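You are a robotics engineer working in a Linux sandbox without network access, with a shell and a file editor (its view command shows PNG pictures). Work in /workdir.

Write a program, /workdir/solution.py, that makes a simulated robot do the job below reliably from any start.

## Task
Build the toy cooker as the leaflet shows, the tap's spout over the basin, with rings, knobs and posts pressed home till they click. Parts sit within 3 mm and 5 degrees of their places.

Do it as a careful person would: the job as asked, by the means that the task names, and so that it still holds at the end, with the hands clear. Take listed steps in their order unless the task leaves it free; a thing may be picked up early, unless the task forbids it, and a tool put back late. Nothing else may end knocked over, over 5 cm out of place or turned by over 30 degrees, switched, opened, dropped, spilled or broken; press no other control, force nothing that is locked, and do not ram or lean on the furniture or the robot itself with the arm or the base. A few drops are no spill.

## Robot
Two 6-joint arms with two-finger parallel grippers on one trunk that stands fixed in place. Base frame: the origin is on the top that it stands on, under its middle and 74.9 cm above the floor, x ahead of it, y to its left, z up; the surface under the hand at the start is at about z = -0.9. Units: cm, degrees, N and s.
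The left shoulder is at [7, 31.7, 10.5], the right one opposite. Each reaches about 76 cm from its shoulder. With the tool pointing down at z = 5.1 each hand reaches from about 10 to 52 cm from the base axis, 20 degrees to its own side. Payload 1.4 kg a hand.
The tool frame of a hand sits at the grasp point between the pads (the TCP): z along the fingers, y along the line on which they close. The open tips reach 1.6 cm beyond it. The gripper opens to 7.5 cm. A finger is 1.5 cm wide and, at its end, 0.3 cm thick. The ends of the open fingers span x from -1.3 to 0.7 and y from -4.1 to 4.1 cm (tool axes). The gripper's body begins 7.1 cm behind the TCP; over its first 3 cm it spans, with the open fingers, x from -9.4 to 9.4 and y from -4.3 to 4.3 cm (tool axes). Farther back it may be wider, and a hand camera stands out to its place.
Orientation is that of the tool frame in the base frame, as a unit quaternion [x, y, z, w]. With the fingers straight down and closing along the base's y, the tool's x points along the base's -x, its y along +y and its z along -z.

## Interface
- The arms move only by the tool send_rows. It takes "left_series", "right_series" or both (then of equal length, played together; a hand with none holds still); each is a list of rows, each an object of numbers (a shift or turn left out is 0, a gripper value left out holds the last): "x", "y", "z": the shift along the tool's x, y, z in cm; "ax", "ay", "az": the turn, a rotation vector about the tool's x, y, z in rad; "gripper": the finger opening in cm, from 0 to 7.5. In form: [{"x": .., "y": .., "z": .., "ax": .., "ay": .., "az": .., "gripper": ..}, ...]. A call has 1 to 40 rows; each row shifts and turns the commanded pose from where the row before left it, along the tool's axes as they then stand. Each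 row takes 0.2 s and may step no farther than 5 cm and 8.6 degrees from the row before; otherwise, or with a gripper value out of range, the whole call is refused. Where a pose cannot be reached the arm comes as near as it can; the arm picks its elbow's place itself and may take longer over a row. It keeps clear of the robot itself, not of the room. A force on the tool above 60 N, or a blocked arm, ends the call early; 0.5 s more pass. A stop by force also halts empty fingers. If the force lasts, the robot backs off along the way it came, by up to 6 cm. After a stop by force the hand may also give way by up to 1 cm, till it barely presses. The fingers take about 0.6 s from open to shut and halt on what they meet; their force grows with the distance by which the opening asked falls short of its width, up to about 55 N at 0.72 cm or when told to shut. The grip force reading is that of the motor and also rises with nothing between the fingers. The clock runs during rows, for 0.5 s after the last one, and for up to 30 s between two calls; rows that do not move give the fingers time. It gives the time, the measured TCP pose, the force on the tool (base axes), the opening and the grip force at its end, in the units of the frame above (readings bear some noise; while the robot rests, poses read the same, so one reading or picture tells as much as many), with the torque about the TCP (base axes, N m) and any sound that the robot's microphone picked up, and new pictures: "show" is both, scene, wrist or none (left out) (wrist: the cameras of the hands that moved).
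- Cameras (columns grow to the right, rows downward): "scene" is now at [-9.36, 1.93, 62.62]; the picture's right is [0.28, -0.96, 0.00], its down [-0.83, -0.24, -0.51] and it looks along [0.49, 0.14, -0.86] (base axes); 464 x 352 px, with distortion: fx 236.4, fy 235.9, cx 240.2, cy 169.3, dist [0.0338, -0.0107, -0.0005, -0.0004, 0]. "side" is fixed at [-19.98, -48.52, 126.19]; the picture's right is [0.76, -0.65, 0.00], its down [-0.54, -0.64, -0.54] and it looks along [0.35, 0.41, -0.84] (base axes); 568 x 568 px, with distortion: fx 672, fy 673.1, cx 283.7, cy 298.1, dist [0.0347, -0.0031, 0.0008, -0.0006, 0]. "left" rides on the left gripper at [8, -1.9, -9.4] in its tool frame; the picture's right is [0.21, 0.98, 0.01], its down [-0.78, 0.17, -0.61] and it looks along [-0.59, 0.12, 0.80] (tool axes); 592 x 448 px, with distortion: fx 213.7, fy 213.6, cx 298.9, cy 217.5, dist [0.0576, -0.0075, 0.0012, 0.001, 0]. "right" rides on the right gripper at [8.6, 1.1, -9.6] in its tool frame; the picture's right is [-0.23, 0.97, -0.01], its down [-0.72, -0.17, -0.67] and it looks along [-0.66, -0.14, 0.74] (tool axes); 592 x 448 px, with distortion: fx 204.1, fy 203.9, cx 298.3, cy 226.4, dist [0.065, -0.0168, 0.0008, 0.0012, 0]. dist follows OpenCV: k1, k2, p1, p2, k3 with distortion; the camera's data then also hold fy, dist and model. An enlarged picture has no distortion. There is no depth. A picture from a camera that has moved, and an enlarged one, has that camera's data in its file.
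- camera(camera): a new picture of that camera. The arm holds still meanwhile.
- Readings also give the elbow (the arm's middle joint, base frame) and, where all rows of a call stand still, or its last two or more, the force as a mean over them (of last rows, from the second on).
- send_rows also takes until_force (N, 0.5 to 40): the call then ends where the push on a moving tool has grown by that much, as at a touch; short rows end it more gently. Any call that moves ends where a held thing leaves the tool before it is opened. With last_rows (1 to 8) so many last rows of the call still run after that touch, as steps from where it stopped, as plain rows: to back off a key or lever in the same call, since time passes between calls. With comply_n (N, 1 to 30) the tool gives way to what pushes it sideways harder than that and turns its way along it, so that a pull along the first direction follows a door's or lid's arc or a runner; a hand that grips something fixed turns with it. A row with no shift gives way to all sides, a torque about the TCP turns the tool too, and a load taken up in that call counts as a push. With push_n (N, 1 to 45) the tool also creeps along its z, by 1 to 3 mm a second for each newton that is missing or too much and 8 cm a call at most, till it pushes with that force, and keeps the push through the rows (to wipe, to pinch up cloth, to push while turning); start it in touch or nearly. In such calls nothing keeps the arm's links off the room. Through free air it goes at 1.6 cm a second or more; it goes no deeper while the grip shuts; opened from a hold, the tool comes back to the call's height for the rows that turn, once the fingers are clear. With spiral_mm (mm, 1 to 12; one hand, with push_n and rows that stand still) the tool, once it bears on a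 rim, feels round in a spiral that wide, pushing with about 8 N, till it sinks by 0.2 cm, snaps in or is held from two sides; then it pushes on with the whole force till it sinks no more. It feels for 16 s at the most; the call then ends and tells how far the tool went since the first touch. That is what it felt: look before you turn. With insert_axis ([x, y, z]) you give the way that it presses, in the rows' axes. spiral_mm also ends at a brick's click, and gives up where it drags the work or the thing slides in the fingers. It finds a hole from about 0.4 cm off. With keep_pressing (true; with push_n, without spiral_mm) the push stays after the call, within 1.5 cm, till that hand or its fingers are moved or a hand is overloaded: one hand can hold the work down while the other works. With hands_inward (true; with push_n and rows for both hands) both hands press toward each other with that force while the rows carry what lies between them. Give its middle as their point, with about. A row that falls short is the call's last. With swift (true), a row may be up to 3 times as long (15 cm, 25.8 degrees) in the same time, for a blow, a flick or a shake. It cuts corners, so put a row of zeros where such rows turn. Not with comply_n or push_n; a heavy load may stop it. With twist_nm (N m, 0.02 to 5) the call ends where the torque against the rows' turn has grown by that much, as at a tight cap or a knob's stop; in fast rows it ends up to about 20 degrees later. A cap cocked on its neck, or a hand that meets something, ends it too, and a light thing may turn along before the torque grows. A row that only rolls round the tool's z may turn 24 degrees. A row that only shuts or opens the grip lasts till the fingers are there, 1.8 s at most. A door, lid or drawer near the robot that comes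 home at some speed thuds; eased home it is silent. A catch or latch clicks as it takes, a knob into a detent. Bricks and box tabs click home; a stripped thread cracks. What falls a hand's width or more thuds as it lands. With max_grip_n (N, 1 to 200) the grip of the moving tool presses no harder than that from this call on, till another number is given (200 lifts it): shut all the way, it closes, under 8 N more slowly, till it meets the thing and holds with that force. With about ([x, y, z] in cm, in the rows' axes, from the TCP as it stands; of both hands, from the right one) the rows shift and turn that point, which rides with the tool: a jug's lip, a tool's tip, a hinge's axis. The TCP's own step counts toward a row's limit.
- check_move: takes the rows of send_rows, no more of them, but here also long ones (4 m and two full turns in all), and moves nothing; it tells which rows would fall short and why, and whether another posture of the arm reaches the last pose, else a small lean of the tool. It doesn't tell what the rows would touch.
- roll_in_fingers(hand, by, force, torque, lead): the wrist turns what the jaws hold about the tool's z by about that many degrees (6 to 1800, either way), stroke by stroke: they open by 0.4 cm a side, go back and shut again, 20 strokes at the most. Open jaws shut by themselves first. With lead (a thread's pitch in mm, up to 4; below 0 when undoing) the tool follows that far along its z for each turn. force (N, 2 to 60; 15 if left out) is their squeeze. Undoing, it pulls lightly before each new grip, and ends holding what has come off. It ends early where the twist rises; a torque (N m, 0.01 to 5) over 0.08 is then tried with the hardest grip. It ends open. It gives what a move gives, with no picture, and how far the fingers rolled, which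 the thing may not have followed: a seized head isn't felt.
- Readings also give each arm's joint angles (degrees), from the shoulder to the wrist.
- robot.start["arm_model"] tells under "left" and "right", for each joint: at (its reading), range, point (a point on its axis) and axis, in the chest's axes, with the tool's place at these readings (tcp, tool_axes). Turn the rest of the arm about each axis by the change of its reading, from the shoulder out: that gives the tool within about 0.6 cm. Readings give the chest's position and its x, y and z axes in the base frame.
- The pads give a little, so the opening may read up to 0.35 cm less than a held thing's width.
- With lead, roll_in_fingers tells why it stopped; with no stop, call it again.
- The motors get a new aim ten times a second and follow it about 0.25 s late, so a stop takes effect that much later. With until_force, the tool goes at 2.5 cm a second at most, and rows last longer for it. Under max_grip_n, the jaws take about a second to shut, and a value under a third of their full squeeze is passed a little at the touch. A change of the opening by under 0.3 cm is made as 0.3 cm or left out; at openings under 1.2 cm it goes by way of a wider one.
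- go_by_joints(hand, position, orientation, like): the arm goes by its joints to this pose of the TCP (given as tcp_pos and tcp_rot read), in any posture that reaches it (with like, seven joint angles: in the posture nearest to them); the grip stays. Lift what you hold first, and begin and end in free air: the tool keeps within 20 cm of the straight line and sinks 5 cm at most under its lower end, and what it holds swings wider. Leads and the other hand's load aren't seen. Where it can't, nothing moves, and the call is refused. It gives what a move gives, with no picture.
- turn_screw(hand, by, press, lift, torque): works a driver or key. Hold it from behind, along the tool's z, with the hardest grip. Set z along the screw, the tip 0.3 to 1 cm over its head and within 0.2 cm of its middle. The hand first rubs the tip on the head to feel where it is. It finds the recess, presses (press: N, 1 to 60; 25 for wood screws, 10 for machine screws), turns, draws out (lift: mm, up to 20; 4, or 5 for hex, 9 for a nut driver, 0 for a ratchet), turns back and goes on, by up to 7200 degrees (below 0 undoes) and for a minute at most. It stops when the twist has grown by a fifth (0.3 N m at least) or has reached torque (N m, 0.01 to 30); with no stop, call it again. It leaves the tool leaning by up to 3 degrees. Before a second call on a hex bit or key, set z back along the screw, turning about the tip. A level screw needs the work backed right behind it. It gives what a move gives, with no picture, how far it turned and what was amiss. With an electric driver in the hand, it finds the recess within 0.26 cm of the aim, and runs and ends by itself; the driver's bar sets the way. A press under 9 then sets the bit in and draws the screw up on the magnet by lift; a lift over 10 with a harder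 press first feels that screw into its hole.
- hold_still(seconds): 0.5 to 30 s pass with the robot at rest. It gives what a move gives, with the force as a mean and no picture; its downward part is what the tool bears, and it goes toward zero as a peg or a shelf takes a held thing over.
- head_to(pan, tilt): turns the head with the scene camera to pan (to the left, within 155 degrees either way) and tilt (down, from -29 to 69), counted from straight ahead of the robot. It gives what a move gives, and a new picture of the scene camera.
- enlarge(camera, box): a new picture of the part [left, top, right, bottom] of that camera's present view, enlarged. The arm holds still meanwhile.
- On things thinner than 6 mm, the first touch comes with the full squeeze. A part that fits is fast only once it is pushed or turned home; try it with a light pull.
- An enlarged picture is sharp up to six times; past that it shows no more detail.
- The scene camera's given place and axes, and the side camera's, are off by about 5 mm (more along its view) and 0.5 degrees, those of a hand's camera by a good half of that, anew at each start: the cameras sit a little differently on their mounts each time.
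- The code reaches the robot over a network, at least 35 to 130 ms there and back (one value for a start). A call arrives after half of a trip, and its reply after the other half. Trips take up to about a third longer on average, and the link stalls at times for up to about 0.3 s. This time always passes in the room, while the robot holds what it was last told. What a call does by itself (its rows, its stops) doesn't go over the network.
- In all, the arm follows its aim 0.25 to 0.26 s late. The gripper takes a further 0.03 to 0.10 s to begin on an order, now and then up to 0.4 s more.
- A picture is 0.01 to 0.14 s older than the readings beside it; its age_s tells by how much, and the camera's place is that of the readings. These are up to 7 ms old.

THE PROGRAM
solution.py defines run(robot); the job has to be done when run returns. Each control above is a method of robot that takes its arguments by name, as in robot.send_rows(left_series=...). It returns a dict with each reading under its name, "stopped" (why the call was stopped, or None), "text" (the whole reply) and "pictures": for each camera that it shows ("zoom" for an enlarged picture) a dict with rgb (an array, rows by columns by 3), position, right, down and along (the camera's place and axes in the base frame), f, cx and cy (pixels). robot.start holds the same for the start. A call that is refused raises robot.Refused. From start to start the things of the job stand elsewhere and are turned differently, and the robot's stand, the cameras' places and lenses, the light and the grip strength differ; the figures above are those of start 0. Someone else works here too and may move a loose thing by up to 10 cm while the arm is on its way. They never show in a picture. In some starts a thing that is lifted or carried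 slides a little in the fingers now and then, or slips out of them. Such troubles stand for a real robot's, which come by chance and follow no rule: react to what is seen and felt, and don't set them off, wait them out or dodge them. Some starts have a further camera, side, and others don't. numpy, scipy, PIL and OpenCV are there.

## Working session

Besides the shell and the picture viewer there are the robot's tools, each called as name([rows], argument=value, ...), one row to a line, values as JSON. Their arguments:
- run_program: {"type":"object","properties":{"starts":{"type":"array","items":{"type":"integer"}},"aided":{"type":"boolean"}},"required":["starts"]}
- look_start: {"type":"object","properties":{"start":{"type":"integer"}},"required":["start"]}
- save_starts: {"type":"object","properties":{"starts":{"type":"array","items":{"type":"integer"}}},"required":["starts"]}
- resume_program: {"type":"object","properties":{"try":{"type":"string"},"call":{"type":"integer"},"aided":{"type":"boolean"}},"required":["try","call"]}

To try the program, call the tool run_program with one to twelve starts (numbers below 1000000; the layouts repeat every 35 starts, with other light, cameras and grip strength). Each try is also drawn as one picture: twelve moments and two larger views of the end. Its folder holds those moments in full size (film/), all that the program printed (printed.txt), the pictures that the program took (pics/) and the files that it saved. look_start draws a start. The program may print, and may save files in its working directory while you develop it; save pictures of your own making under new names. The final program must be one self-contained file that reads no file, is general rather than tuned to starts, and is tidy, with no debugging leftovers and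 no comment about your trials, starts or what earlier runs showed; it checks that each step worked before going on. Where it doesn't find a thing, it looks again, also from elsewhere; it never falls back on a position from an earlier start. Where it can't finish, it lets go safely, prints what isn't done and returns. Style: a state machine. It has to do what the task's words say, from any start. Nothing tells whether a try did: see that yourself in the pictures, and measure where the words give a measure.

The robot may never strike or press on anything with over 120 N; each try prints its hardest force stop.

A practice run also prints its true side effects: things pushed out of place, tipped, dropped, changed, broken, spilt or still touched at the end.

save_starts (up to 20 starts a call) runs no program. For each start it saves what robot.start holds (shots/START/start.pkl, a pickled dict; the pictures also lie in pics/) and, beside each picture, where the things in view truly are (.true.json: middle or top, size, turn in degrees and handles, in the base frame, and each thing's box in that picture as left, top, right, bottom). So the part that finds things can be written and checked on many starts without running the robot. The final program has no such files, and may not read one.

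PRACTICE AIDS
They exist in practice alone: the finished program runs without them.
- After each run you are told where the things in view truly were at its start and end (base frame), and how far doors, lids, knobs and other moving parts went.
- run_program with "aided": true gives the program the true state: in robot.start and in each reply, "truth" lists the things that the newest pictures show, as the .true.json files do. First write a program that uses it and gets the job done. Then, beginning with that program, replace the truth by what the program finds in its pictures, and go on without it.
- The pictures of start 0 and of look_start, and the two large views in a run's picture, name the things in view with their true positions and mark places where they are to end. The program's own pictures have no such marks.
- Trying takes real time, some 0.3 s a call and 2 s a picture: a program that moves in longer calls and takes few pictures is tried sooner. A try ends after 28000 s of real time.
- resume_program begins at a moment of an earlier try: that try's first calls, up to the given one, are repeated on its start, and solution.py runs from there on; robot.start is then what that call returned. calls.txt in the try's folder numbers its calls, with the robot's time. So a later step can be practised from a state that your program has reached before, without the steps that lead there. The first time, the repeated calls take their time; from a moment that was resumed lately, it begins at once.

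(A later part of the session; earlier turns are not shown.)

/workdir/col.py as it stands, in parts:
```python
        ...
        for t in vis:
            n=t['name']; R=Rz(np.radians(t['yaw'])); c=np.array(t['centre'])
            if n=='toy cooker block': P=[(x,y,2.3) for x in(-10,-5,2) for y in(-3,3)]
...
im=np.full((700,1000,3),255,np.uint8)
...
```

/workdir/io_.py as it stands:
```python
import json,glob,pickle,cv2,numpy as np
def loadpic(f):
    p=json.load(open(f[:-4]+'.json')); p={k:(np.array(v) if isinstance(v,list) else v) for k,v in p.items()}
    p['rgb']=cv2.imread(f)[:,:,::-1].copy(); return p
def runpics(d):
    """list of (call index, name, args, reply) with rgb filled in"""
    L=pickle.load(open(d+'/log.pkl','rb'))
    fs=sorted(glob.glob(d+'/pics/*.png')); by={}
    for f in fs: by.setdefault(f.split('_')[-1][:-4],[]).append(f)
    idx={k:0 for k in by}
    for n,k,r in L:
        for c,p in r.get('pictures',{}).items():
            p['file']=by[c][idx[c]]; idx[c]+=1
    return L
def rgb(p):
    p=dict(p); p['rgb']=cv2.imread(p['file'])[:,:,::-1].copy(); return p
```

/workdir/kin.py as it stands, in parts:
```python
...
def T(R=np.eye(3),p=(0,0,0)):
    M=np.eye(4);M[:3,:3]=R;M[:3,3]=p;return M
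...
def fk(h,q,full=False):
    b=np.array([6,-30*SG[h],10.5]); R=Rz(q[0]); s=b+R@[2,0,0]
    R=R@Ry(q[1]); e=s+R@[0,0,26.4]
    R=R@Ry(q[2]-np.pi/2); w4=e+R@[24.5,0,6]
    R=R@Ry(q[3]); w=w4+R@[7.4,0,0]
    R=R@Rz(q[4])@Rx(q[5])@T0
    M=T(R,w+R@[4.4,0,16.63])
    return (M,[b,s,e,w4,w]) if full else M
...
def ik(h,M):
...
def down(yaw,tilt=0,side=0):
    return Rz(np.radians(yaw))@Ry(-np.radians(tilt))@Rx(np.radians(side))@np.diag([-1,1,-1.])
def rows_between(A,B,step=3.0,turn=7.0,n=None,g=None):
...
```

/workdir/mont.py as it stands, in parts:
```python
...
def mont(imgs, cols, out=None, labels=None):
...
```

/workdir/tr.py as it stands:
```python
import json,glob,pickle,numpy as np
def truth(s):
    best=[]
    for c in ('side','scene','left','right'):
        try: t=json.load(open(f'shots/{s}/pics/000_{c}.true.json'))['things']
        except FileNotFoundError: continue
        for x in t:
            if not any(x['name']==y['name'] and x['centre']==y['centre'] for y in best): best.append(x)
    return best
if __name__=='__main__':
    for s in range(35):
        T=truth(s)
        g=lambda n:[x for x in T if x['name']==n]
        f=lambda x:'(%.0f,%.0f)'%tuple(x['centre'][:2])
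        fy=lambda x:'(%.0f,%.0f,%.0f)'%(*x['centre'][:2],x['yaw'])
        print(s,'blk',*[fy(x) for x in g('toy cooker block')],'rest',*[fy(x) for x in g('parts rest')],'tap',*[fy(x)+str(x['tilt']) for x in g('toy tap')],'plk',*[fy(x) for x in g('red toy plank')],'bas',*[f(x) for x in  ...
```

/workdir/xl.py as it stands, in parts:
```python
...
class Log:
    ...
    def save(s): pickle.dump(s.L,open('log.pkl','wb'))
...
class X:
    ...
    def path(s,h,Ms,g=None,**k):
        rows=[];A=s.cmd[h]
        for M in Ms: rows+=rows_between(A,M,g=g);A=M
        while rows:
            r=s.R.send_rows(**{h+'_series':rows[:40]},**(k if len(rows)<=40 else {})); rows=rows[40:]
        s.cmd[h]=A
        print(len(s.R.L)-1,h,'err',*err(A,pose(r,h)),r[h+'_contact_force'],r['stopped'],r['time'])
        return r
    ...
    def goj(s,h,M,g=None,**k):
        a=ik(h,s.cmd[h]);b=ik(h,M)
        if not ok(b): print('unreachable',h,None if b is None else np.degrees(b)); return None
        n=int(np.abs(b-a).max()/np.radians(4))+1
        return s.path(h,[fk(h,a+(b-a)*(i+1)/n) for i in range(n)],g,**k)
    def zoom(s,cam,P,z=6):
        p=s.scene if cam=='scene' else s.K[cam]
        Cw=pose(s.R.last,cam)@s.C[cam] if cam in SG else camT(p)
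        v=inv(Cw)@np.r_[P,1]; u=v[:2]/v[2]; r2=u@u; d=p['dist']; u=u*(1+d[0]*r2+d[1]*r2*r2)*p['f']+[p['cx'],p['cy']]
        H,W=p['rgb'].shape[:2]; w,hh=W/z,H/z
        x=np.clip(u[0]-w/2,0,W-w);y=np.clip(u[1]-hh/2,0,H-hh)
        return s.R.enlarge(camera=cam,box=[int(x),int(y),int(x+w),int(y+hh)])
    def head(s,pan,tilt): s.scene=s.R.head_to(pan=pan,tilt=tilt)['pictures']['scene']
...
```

View /workdir/start0/pics/000_side.png

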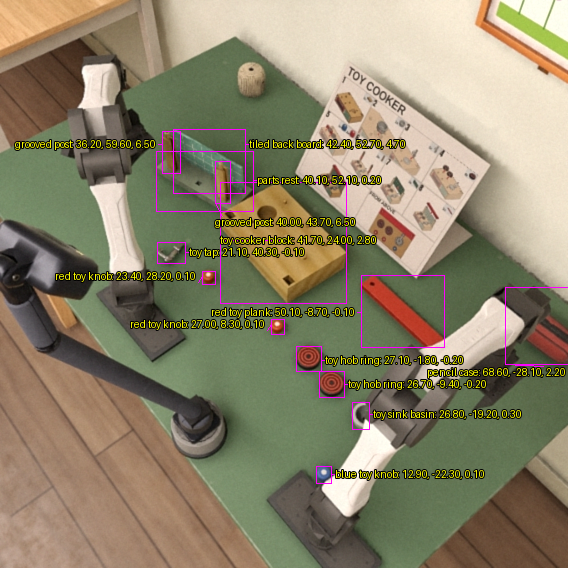

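View /workdir/start0/pics/000_scene.png

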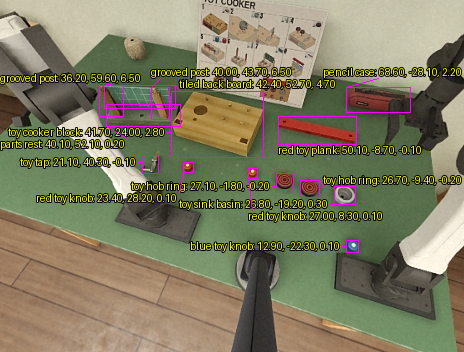

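```bash
cd /workdir && ls runs/003_start0/pics/*.png runs/005_start0/pics/*.png | head -80; cat mont.py; python3 mont.py v/a.png 3 1 runs/003_start0/pics/011*.png runs/003_start0/pics/012*.png runs/003_start0/pics/013*.png runs/003_start0/pics/009*.png runs/003_start0/pics/010*.png; python3 mont.py v/b.png 3 1 runs/005_start0/pics/016*.png runs/005_start0/pics/019*.png runs/005_start0/pics/02[3-6]*.png
```

```text
runs/003_start0/pics/000_left.png
runs/003_start0/pics/000_right.png
runs/003_start0/pics/000_scene.png
runs/003_start0/pics/000_side.png
runs/003_start0/pics/001_zoom.png
runs/003_start0/pics/002_scene.png
runs/003_start0/pics/003_zoom.png
runs/003_start0/pics/004_zoom.png
runs/003_start0/pics/005_scene.png
runs/003_start0/pics/006_zoom.png
runs/003_start0/pics/007_zoom.png
runs/003_start0/pics/008_zoom.png
runs/003_start0/pics/009_zoom.png
runs/003_start0/pics/010_zoom.png
runs/003_start0/pics/011_zoom.png
runs/003_start0/pics/012_zoom.png
runs/003_start0/pics/013_zoom.png
runs/005_start0/pics/000_left.png
runs/005_start0/pics/000_right.png
runs/005_start0/pics/000_scene.png
runs/005_start0/pics/000_side.png
runs/005_start0/pics/001_scene.png
runs/005_start0/pics/004_zoom.png
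runs/005_start0/pics/007_zoom.png
runs/005_start0/pics/010_zoom.png
runs/005_start0/pics/015_left.png
runs/005_start0/pics/016_zoom.png
runs/005_start0/pics/017_left.png
runs/005_start0/pics/019_zoom.png
runs/005_start0/pics/021_left.png
runs/005_start0/pics/023_zoom.png
runs/005_start0/pics/024_zoom.png
runs/005_start0/pics/025_zoom.png
runs/005_start0/pics/026_zoom.png
import sys, cv2, numpy as np
def mont(imgs, cols, out=None, labels=None):
    h=max(i.shape[0] for i in imgs); w=max(i.shape[1] for i in imgs)
    rows=(len(imgs)+cols-1)//cols
    M=np.zeros((rows*h,cols*w,3),np.uint8)
    for k,i in enumerate(imgs):
        i=i.copy()
        if i.ndim==2: i=cv2.cvtColor(i,cv2.COLOR_GRAY2BGR)
        if labels: cv2.putText(i,str(labels[k]),(4,16),cv2.FONT_HERSHEY_SIMPLEX,0.55,(0,255,255),2)
        M[(k//cols)*h:(k//cols)*h+i.shape[0],(k%cols)*w:(k%cols)*w+i.shape[1]]=i
    if out: cv2.imwrite(out,M)
    return M
if __name__=='__main__':
    out=sys.argv[1]; cols=int(sys.argv[2]); sc=float(sys.argv[3])
    fs=sys.argv[4:]
    imgs=[cv2.resize(cv2.imread(f),None,fx=sc,fy=sc,interpolation=cv2.INTER_AREA if sc<1 else cv2.INTER_CUBIC) for f in fs]
    mont(imgs,cols,out,[f.replace('pics/','').replace('.png','')[-22:] for f in fs])
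```

View /workdir/v/a.png

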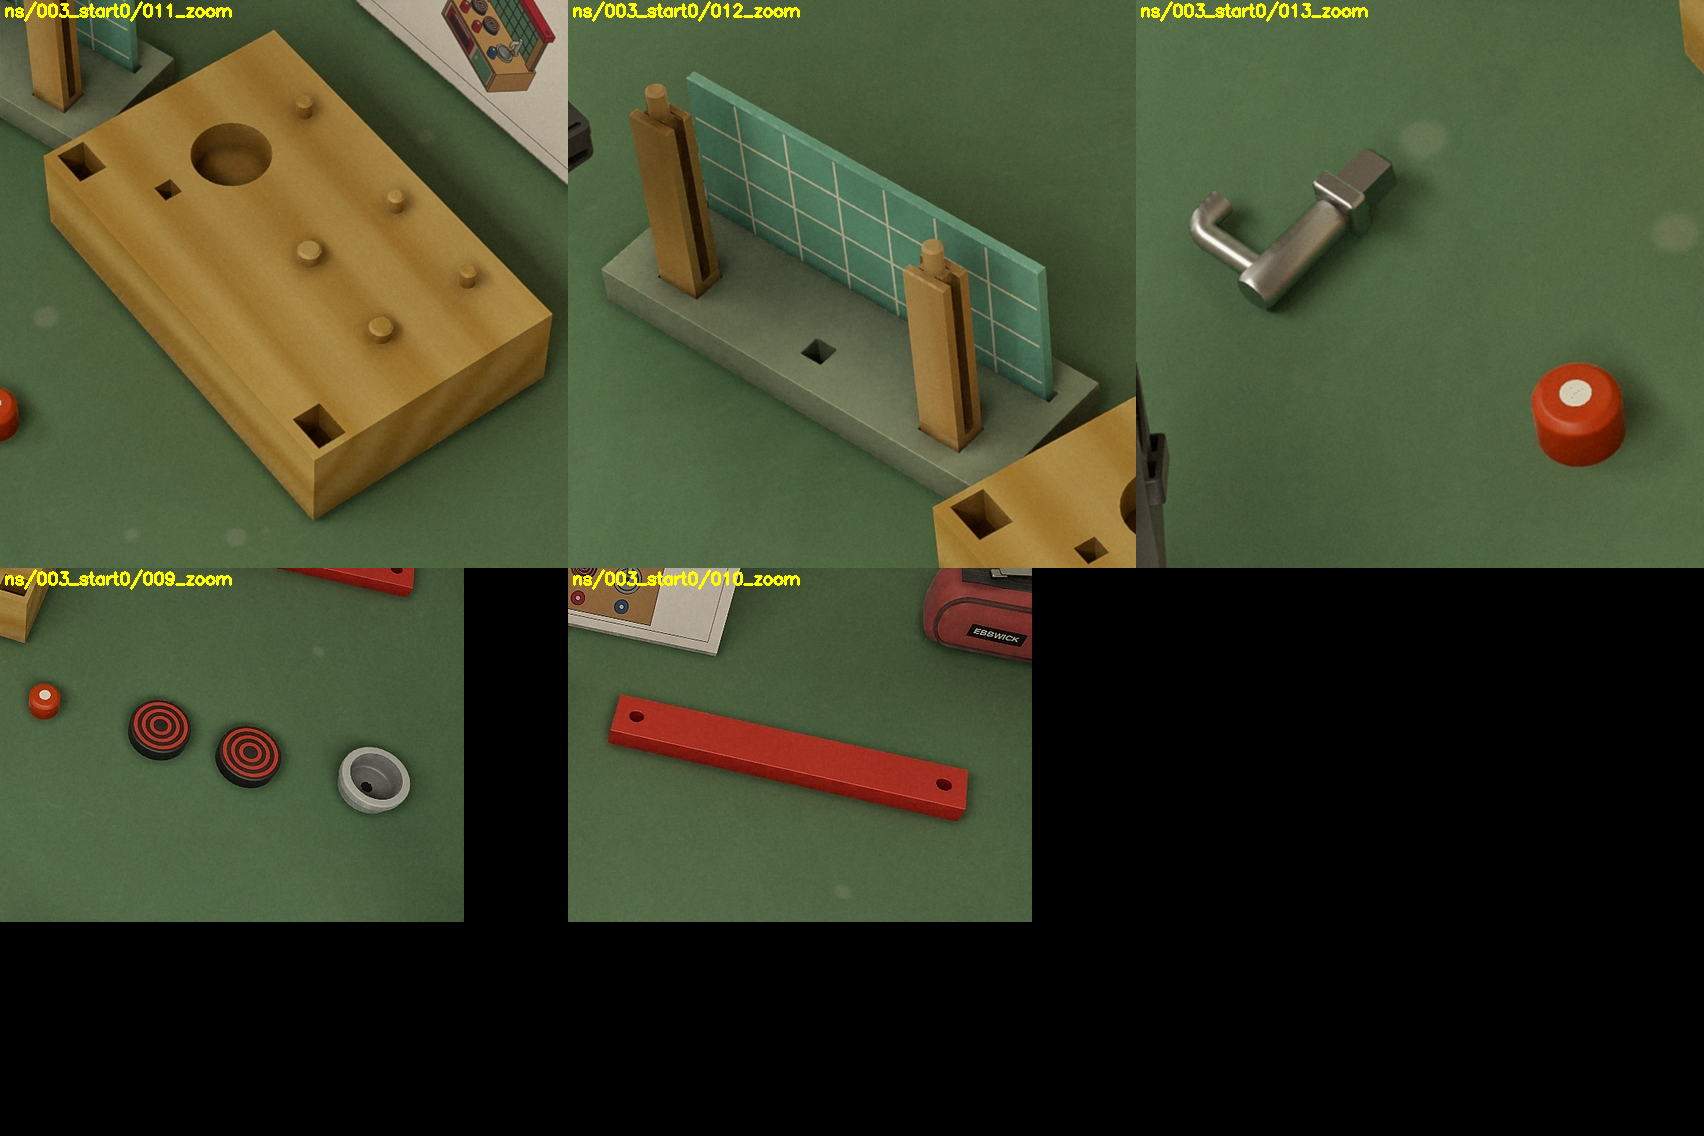

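View /workdir/v/b.png

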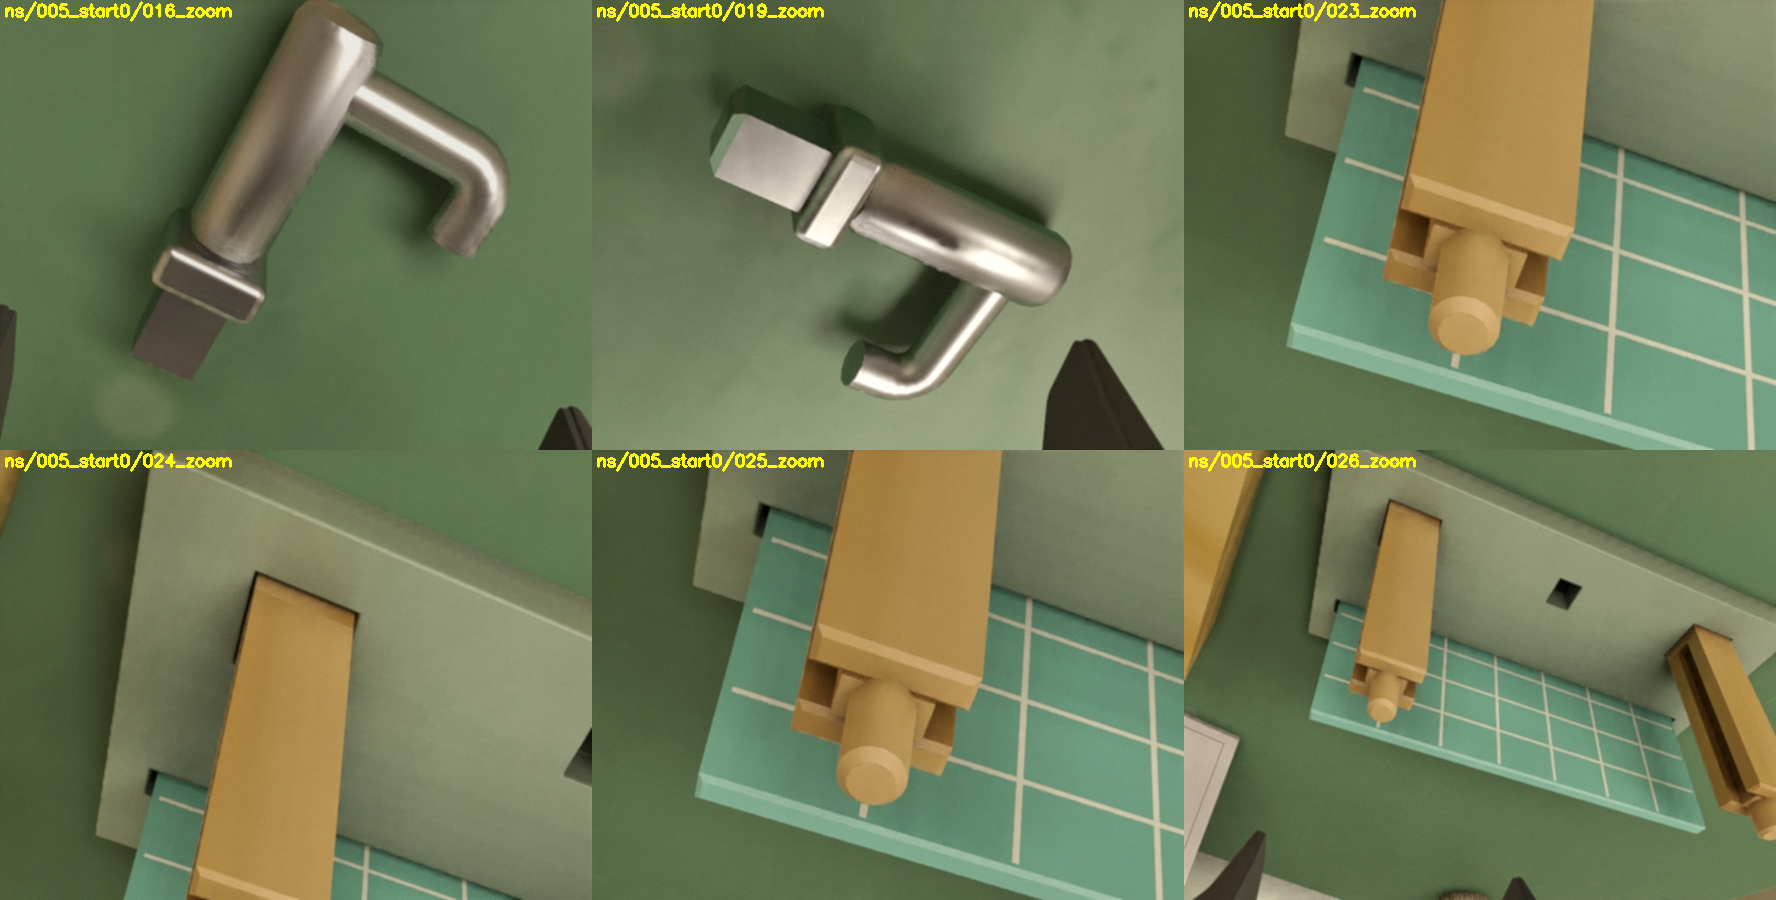

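```bash
cd /workdir && python3 mont.py v/a.png 2 1.8 runs/003_start0/pics/003*.png runs/003_start0/pics/004*.png runs/003_start0/pics/006*.png runs/003_start0/pics/007*.png; ls v runs pics
```

```text
pics:

runs:
003_start0
004_start0
005_start0
006_start12
006_start2
006_start22
006_start25
006_start3
006_start5

v:
a.png
b.png
c.png
d.png
```

View /workdir/v/a.png

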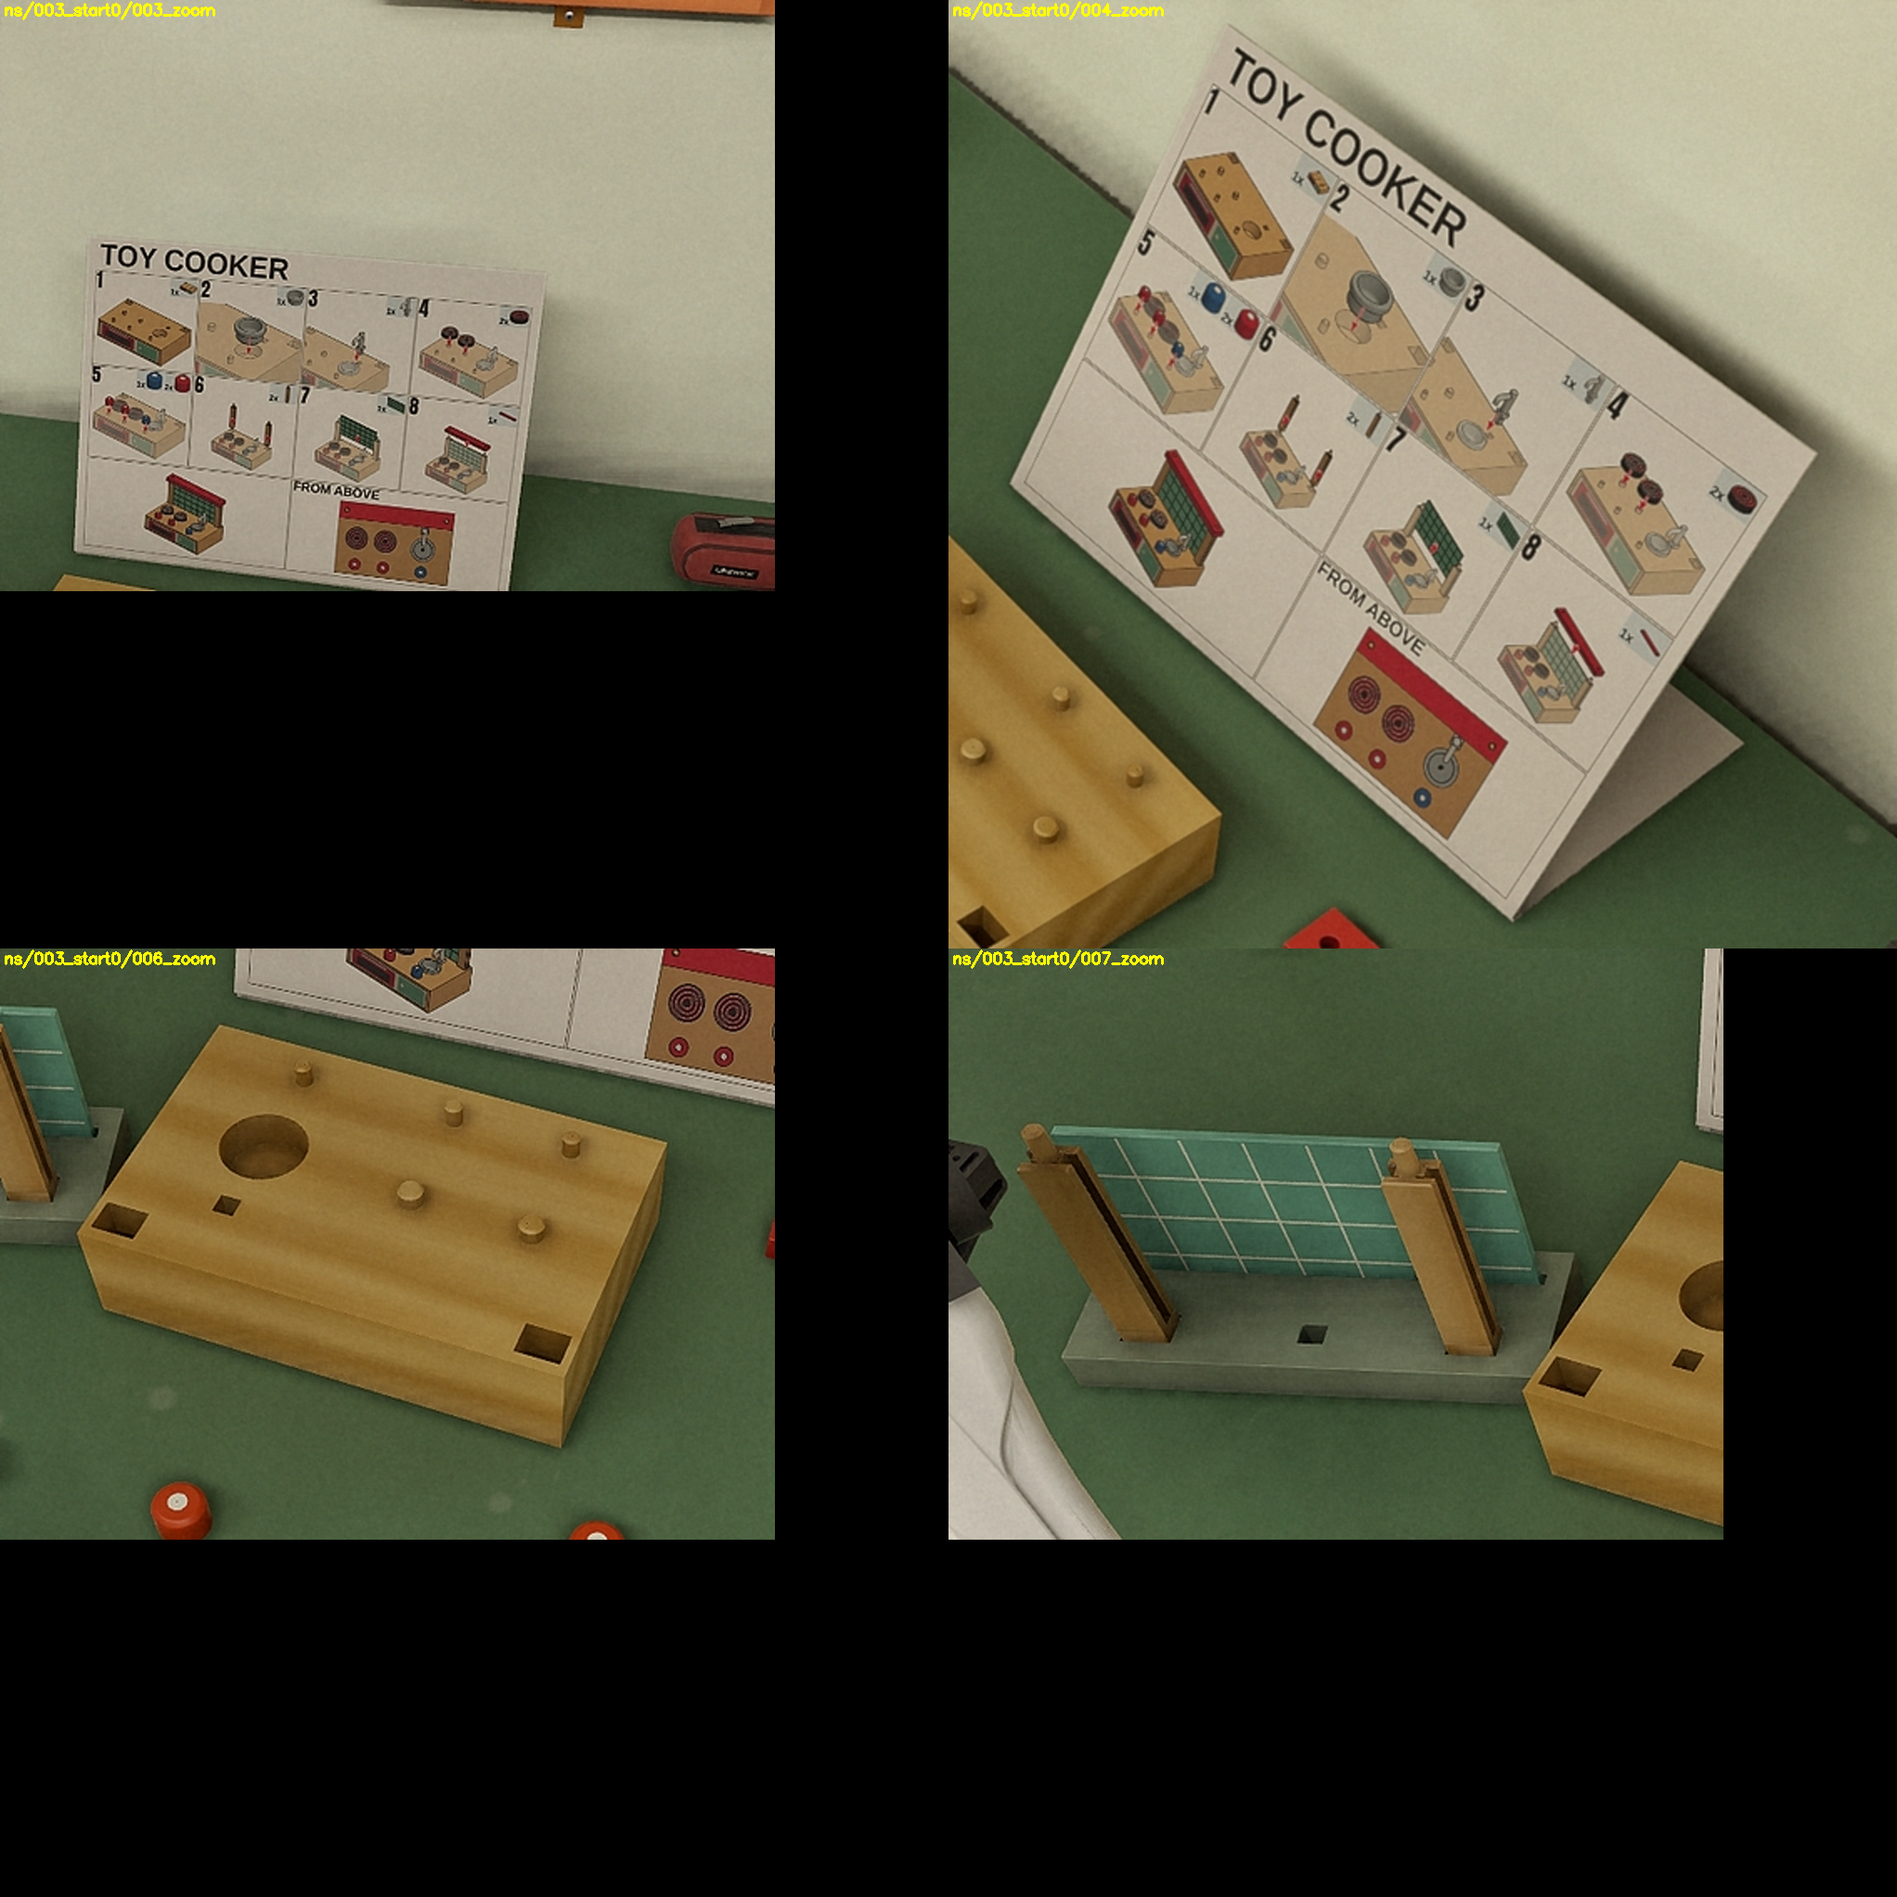

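```bash
cd /workdir && cat > /tmp/c.py <<'E'
import sys; sys.path.insert(0,'/workdir')
from tr import *; import cv2; from mont import mont
ims=[]
for s in (1,34):
  for c in ('side','scene','left'):
    t=[x for x in json.load(open(f'shots/{s}/pics/000_{c}.true.json'))['things'] if x['name']=='tiled back board' and 'box' in x]
    if not t: continue
    l,tp,r,b=t[0]['box']; im=cv2.imread(f'shots/{s}/pics/000_{c}.png')[max(tp-20,0):b+20,max(l-20,0):r+20]
    ims.append(cv2.resize(im,None,fx=450/max(im.shape),fy=450/max(im.shape),interpolation=cv2.INTER_CUBIC))
mont(ims,3,'v/a.png')
import collections
d=collections.defaultdict(list)
for s in range(35):
    for t in truth(s): d[t['name']].append(t.get('tilt'))
for k,v in d.items(): print(k,collections.Counter(v))
E
python3 /tmp/c.py; sed -i "s/n=t\['name'\]; R=/if 'box' not in t: continue\n            n=t['name']; R=/" col.py; python3 col.py
```

```text
toy cooker block Counter({0: 35})
toy sink basin Counter({0: 35})
toy tap Counter({93: 34, 52: 1})
tiled back board Counter({0: 32, 5: 1, 6: 1, 3: 1})
red toy plank Counter({0: 35})
toy hob ring Counter({0: 70})
red toy knob Counter({0: 70})
blue toy knob Counter({0: 35})
grooved post Counter({0: 69, 7: 1})
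parts rest Counter({0: 35})
pencil case Counter({0: 31})
leaflet Counter({0: 32})
ball of twine Counter({0: 12})
toy cooker block 70 a [0.06 0.11 0.16 0.21 0.24] b [-0.47 -0.41 -0.34 -0.26 -0.16] G [133. 177. 213.]
toy sink basin 69 a [-0.1  -0.05 -0.01  0.01  0.03] b [-0.1  -0.07 -0.03  0.    0.02] G [154. 188. 215.]
tiled back board 70 a [-0.39 -0.26 -0.18 -0.01  0.05] b [-0.23 -0.18 -0.11 -0.05 -0.01] G [ 54. 162. 210.]
red toy plank 69 a [0.06 0.69 0.87 0.99 1.08] b [-0.7  -0.44 -0.2  -0.05  0.04] G [ 52.  67. 119.]
red toy knob 129 a [0.7  0.81 0.92 1.1  1.27] b [-0.75 -0.45 -0.22 -0.    0.12] G [28. 50. 79.]
blue toy knob 69 a [-0.64 -0.55 -0.43 -0.35 -0.28] b [0.16 0.26 0.32 0.39 0.45] G [ 69.  96. 131.]
grooved post 128 a [0.   0.08 0.17 0.23 0.28] b [-0.69 -0.53 -0.42 -0.32 -0.08] G [ 55. 122. 181.]
parts rest 70 a [-0.16 -0.08 -0.03  0.02  0.09] b [-0.28 -0.21 -0.14 -0.08 -0.03] G [ 97. 148. 196.]
table 70 a [-0.33 -0.26 -0.2  -0.15 -0.13] b [-0.34 -0.28 -0.22 -0.15 -0.12] G [ 96. 115. 140.]
pencil case 39 a [0.   0.03 0.11 0.49 0.66] b [-0.25 -0.15 -0.09 -0.03  0.02] G [ 50.  66. 119.]
```

View /workdir/v/a.png

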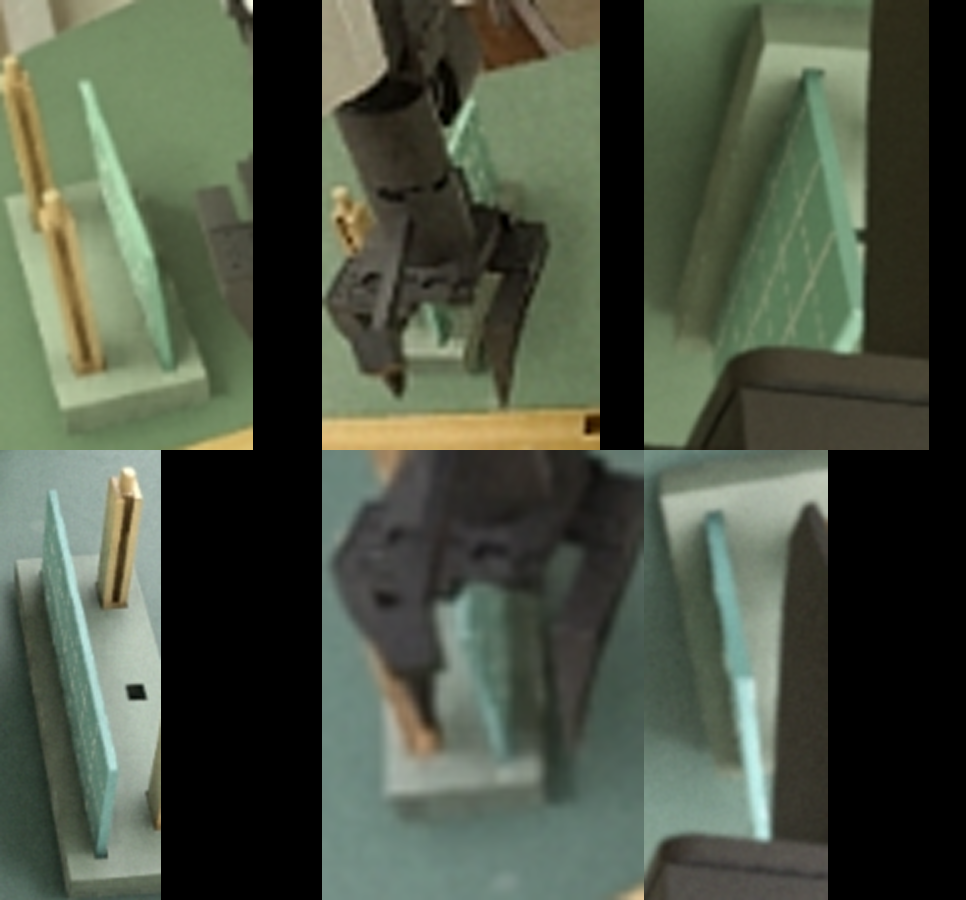

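```bash
cd /workdir; python3 mont.py v/a.png 6 0.68 $(for s in $(seq 0 34); do echo shots/$s/pics/000_scene.png; done)
```

```text
(no output)
```

View /workdir/v/a.png

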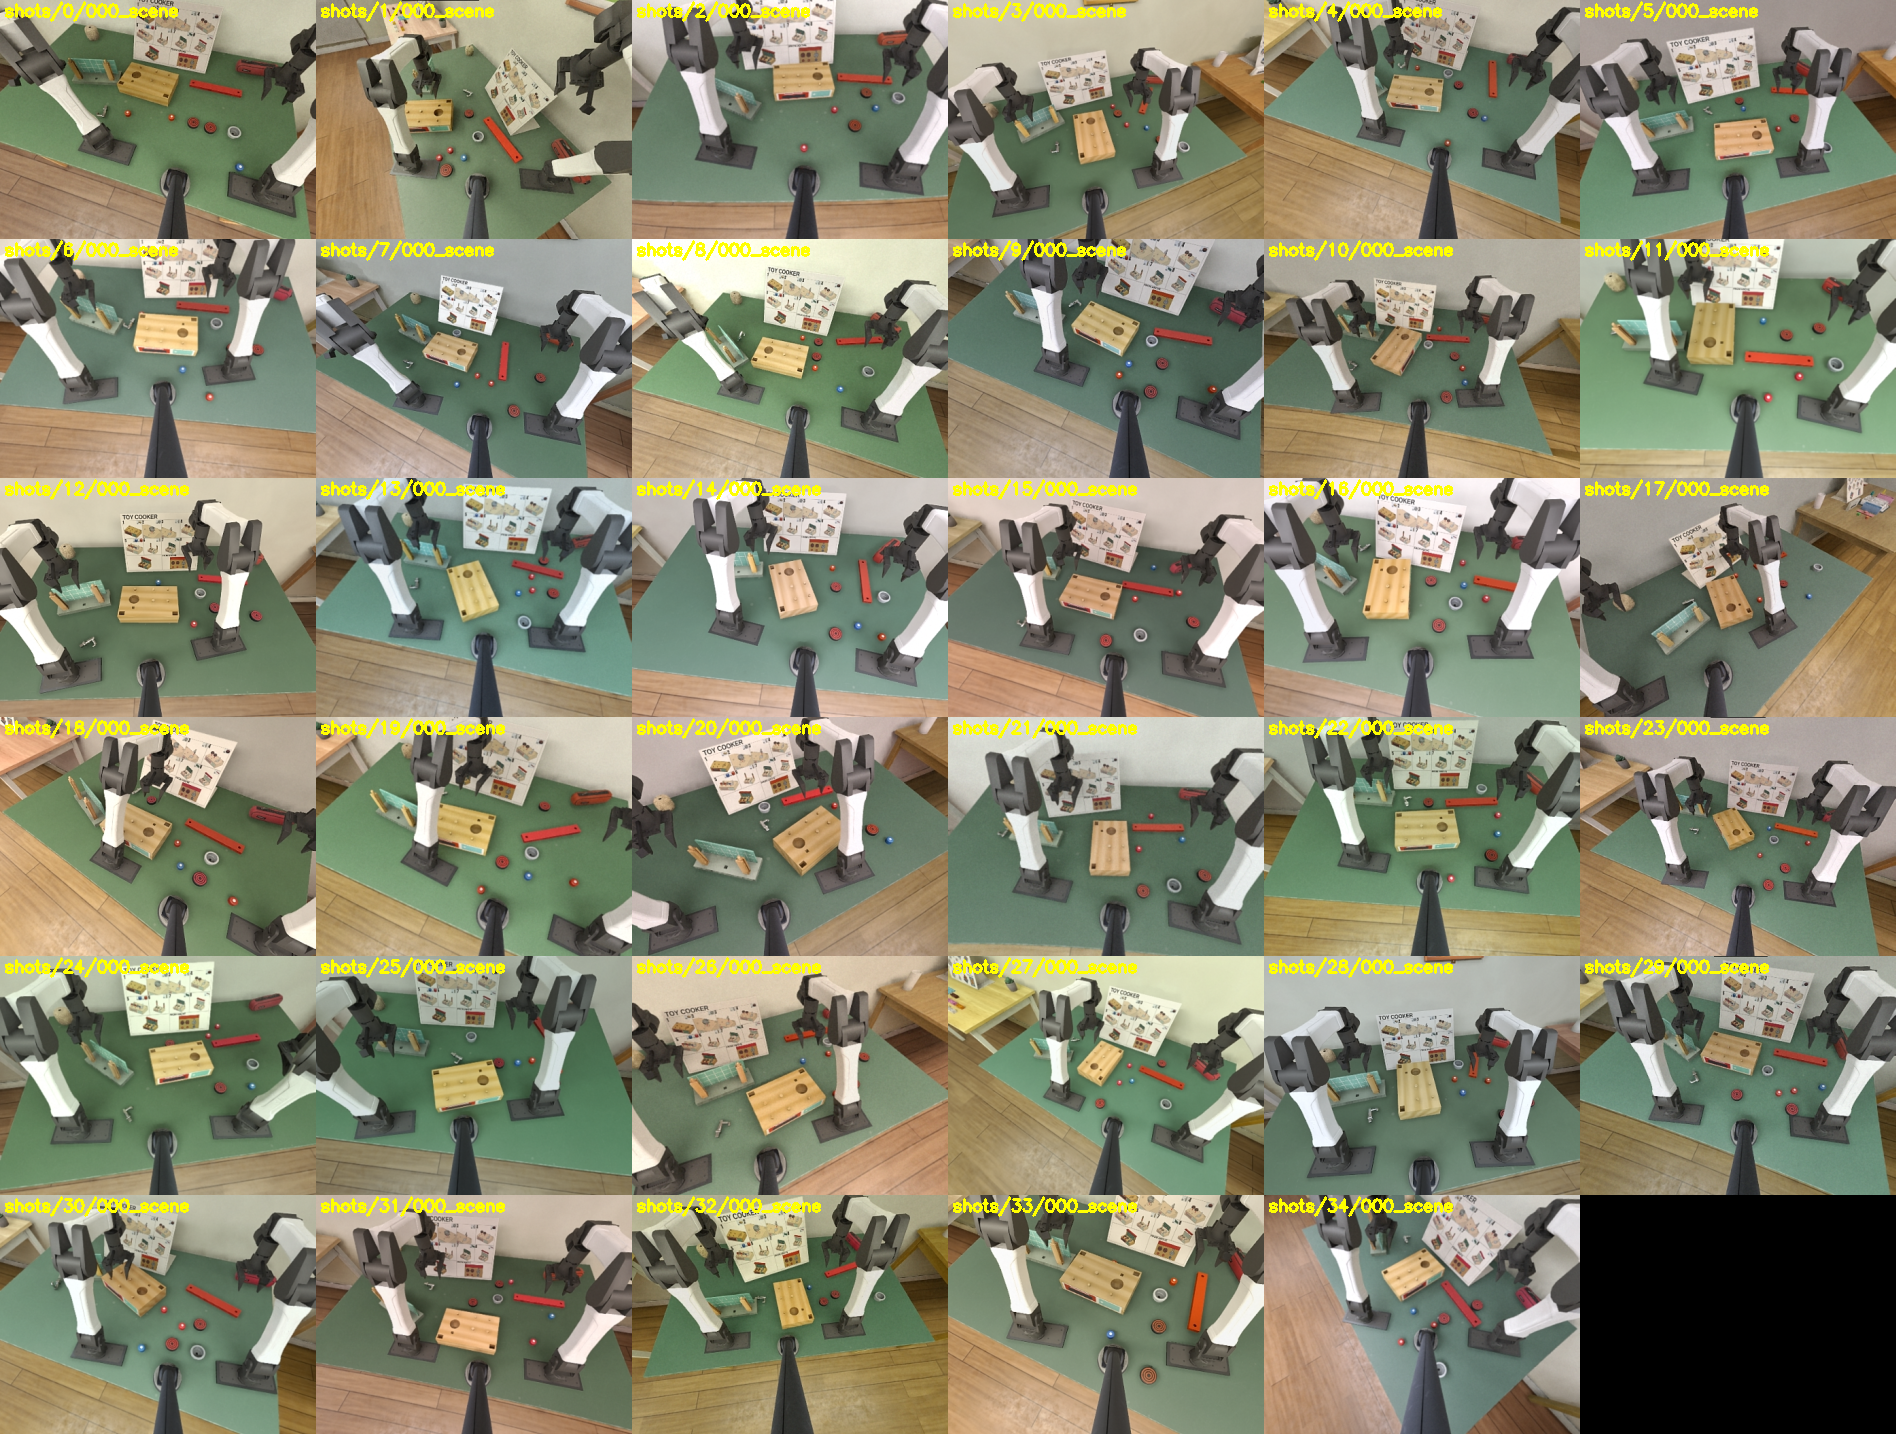

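```bash
cd /workdir
cat > exp4.py <<'E'
def run(robot):
    import os,time
    print(os.getcwd(),os.cpu_count(),os.path.exists('/workdir/kin.py'))
    t=time.process_time(); a=np.random.rand(600,600); [a@a for i in range(5)]; sum(range(3000000)); print('cpu',time.process_time()-t)
    x=X(robot); R=x.R; h='right'; rng=np.random.default_rng(0)
    tr=robot.start['truth']
    lf=[t for t in tr if t['name']=='leaflet']
    if lf:
        c=np.array(lf[0]['centre']); x.head(float(np.degrees(np.arctan2(c[1],c[0]+12))),38); x.zoom('scene',c,2.5)
    best=max(((min(np.hypot(t['centre'][0]-a,t['centre'][1]-b)-max(t['size'][:2])/2 for t in tr),a,b) for a in range(28,42,2) for b in range(-50,-10,2)))
    p=np.array([best[1],best[2],10.]); yaw=np.degrees(np.arctan2(p[1]+30,p[0]-6))
    M=T(down(yaw,5),p); x.goj(h,M,g=0)
    def mv(M,**k):
        rows=rows_between(x.cmd[h],M); x.cmd[h]=M; return R.send_rows(right_series=rows,**k)
    q0=ik(h,M); d=np.zeros(6)
    for i in range(50):
        d=0.8*d+rng.normal(size=6)*np.radians(0.35); mv(fk(h,q0+d))
        if i%10==9: R.hold_still(seconds=2)
    for sgn in (1,-1):
        for i in range(14): mv(fk(h,q0+sgn*np.radians(-0.7+0.1*i)))
    mv(T(M[:3,:3],[*p[:2],4.]))
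    for z in np.arange(3.5,-6,-0.3):
        r=mv(T(M[:3,:3],[*p[:2],z]))
        if r['right_contact_force'][2]>45 or r['stopped']: break
    mv(T(M[:3,:3],[*p[:2],4.]))
    r=mv(T(M[:3,:3],[*p[:2],-3.]),until_force=8)
    R.hold_still(seconds=1)
    R.send_rows(right_series=[dict(z=-3.)])
    R.send_rows(right_series=[dict(z=2.)])
    R.send_rows(right_series=[{}]*10,push_n=30)
    R.hold_still(seconds=1)
    R.send_rows(right_series=[dict(z=-3.)])
    R.check_move(right_series=[dict(z=-1.)])
    R.send_rows(right_series=[dict(z=-5.)])
    R.go_by_joints(hand=h,position=list(p),orientation=list(Rot.from_matrix(M[:3,:3]).as_quat()))
    R.send_rows(right_series=[dict(z=0.)])
    R.save()
E
cat kin.py xl.py exp4.py > solution.py
```

```text
(no output)
```

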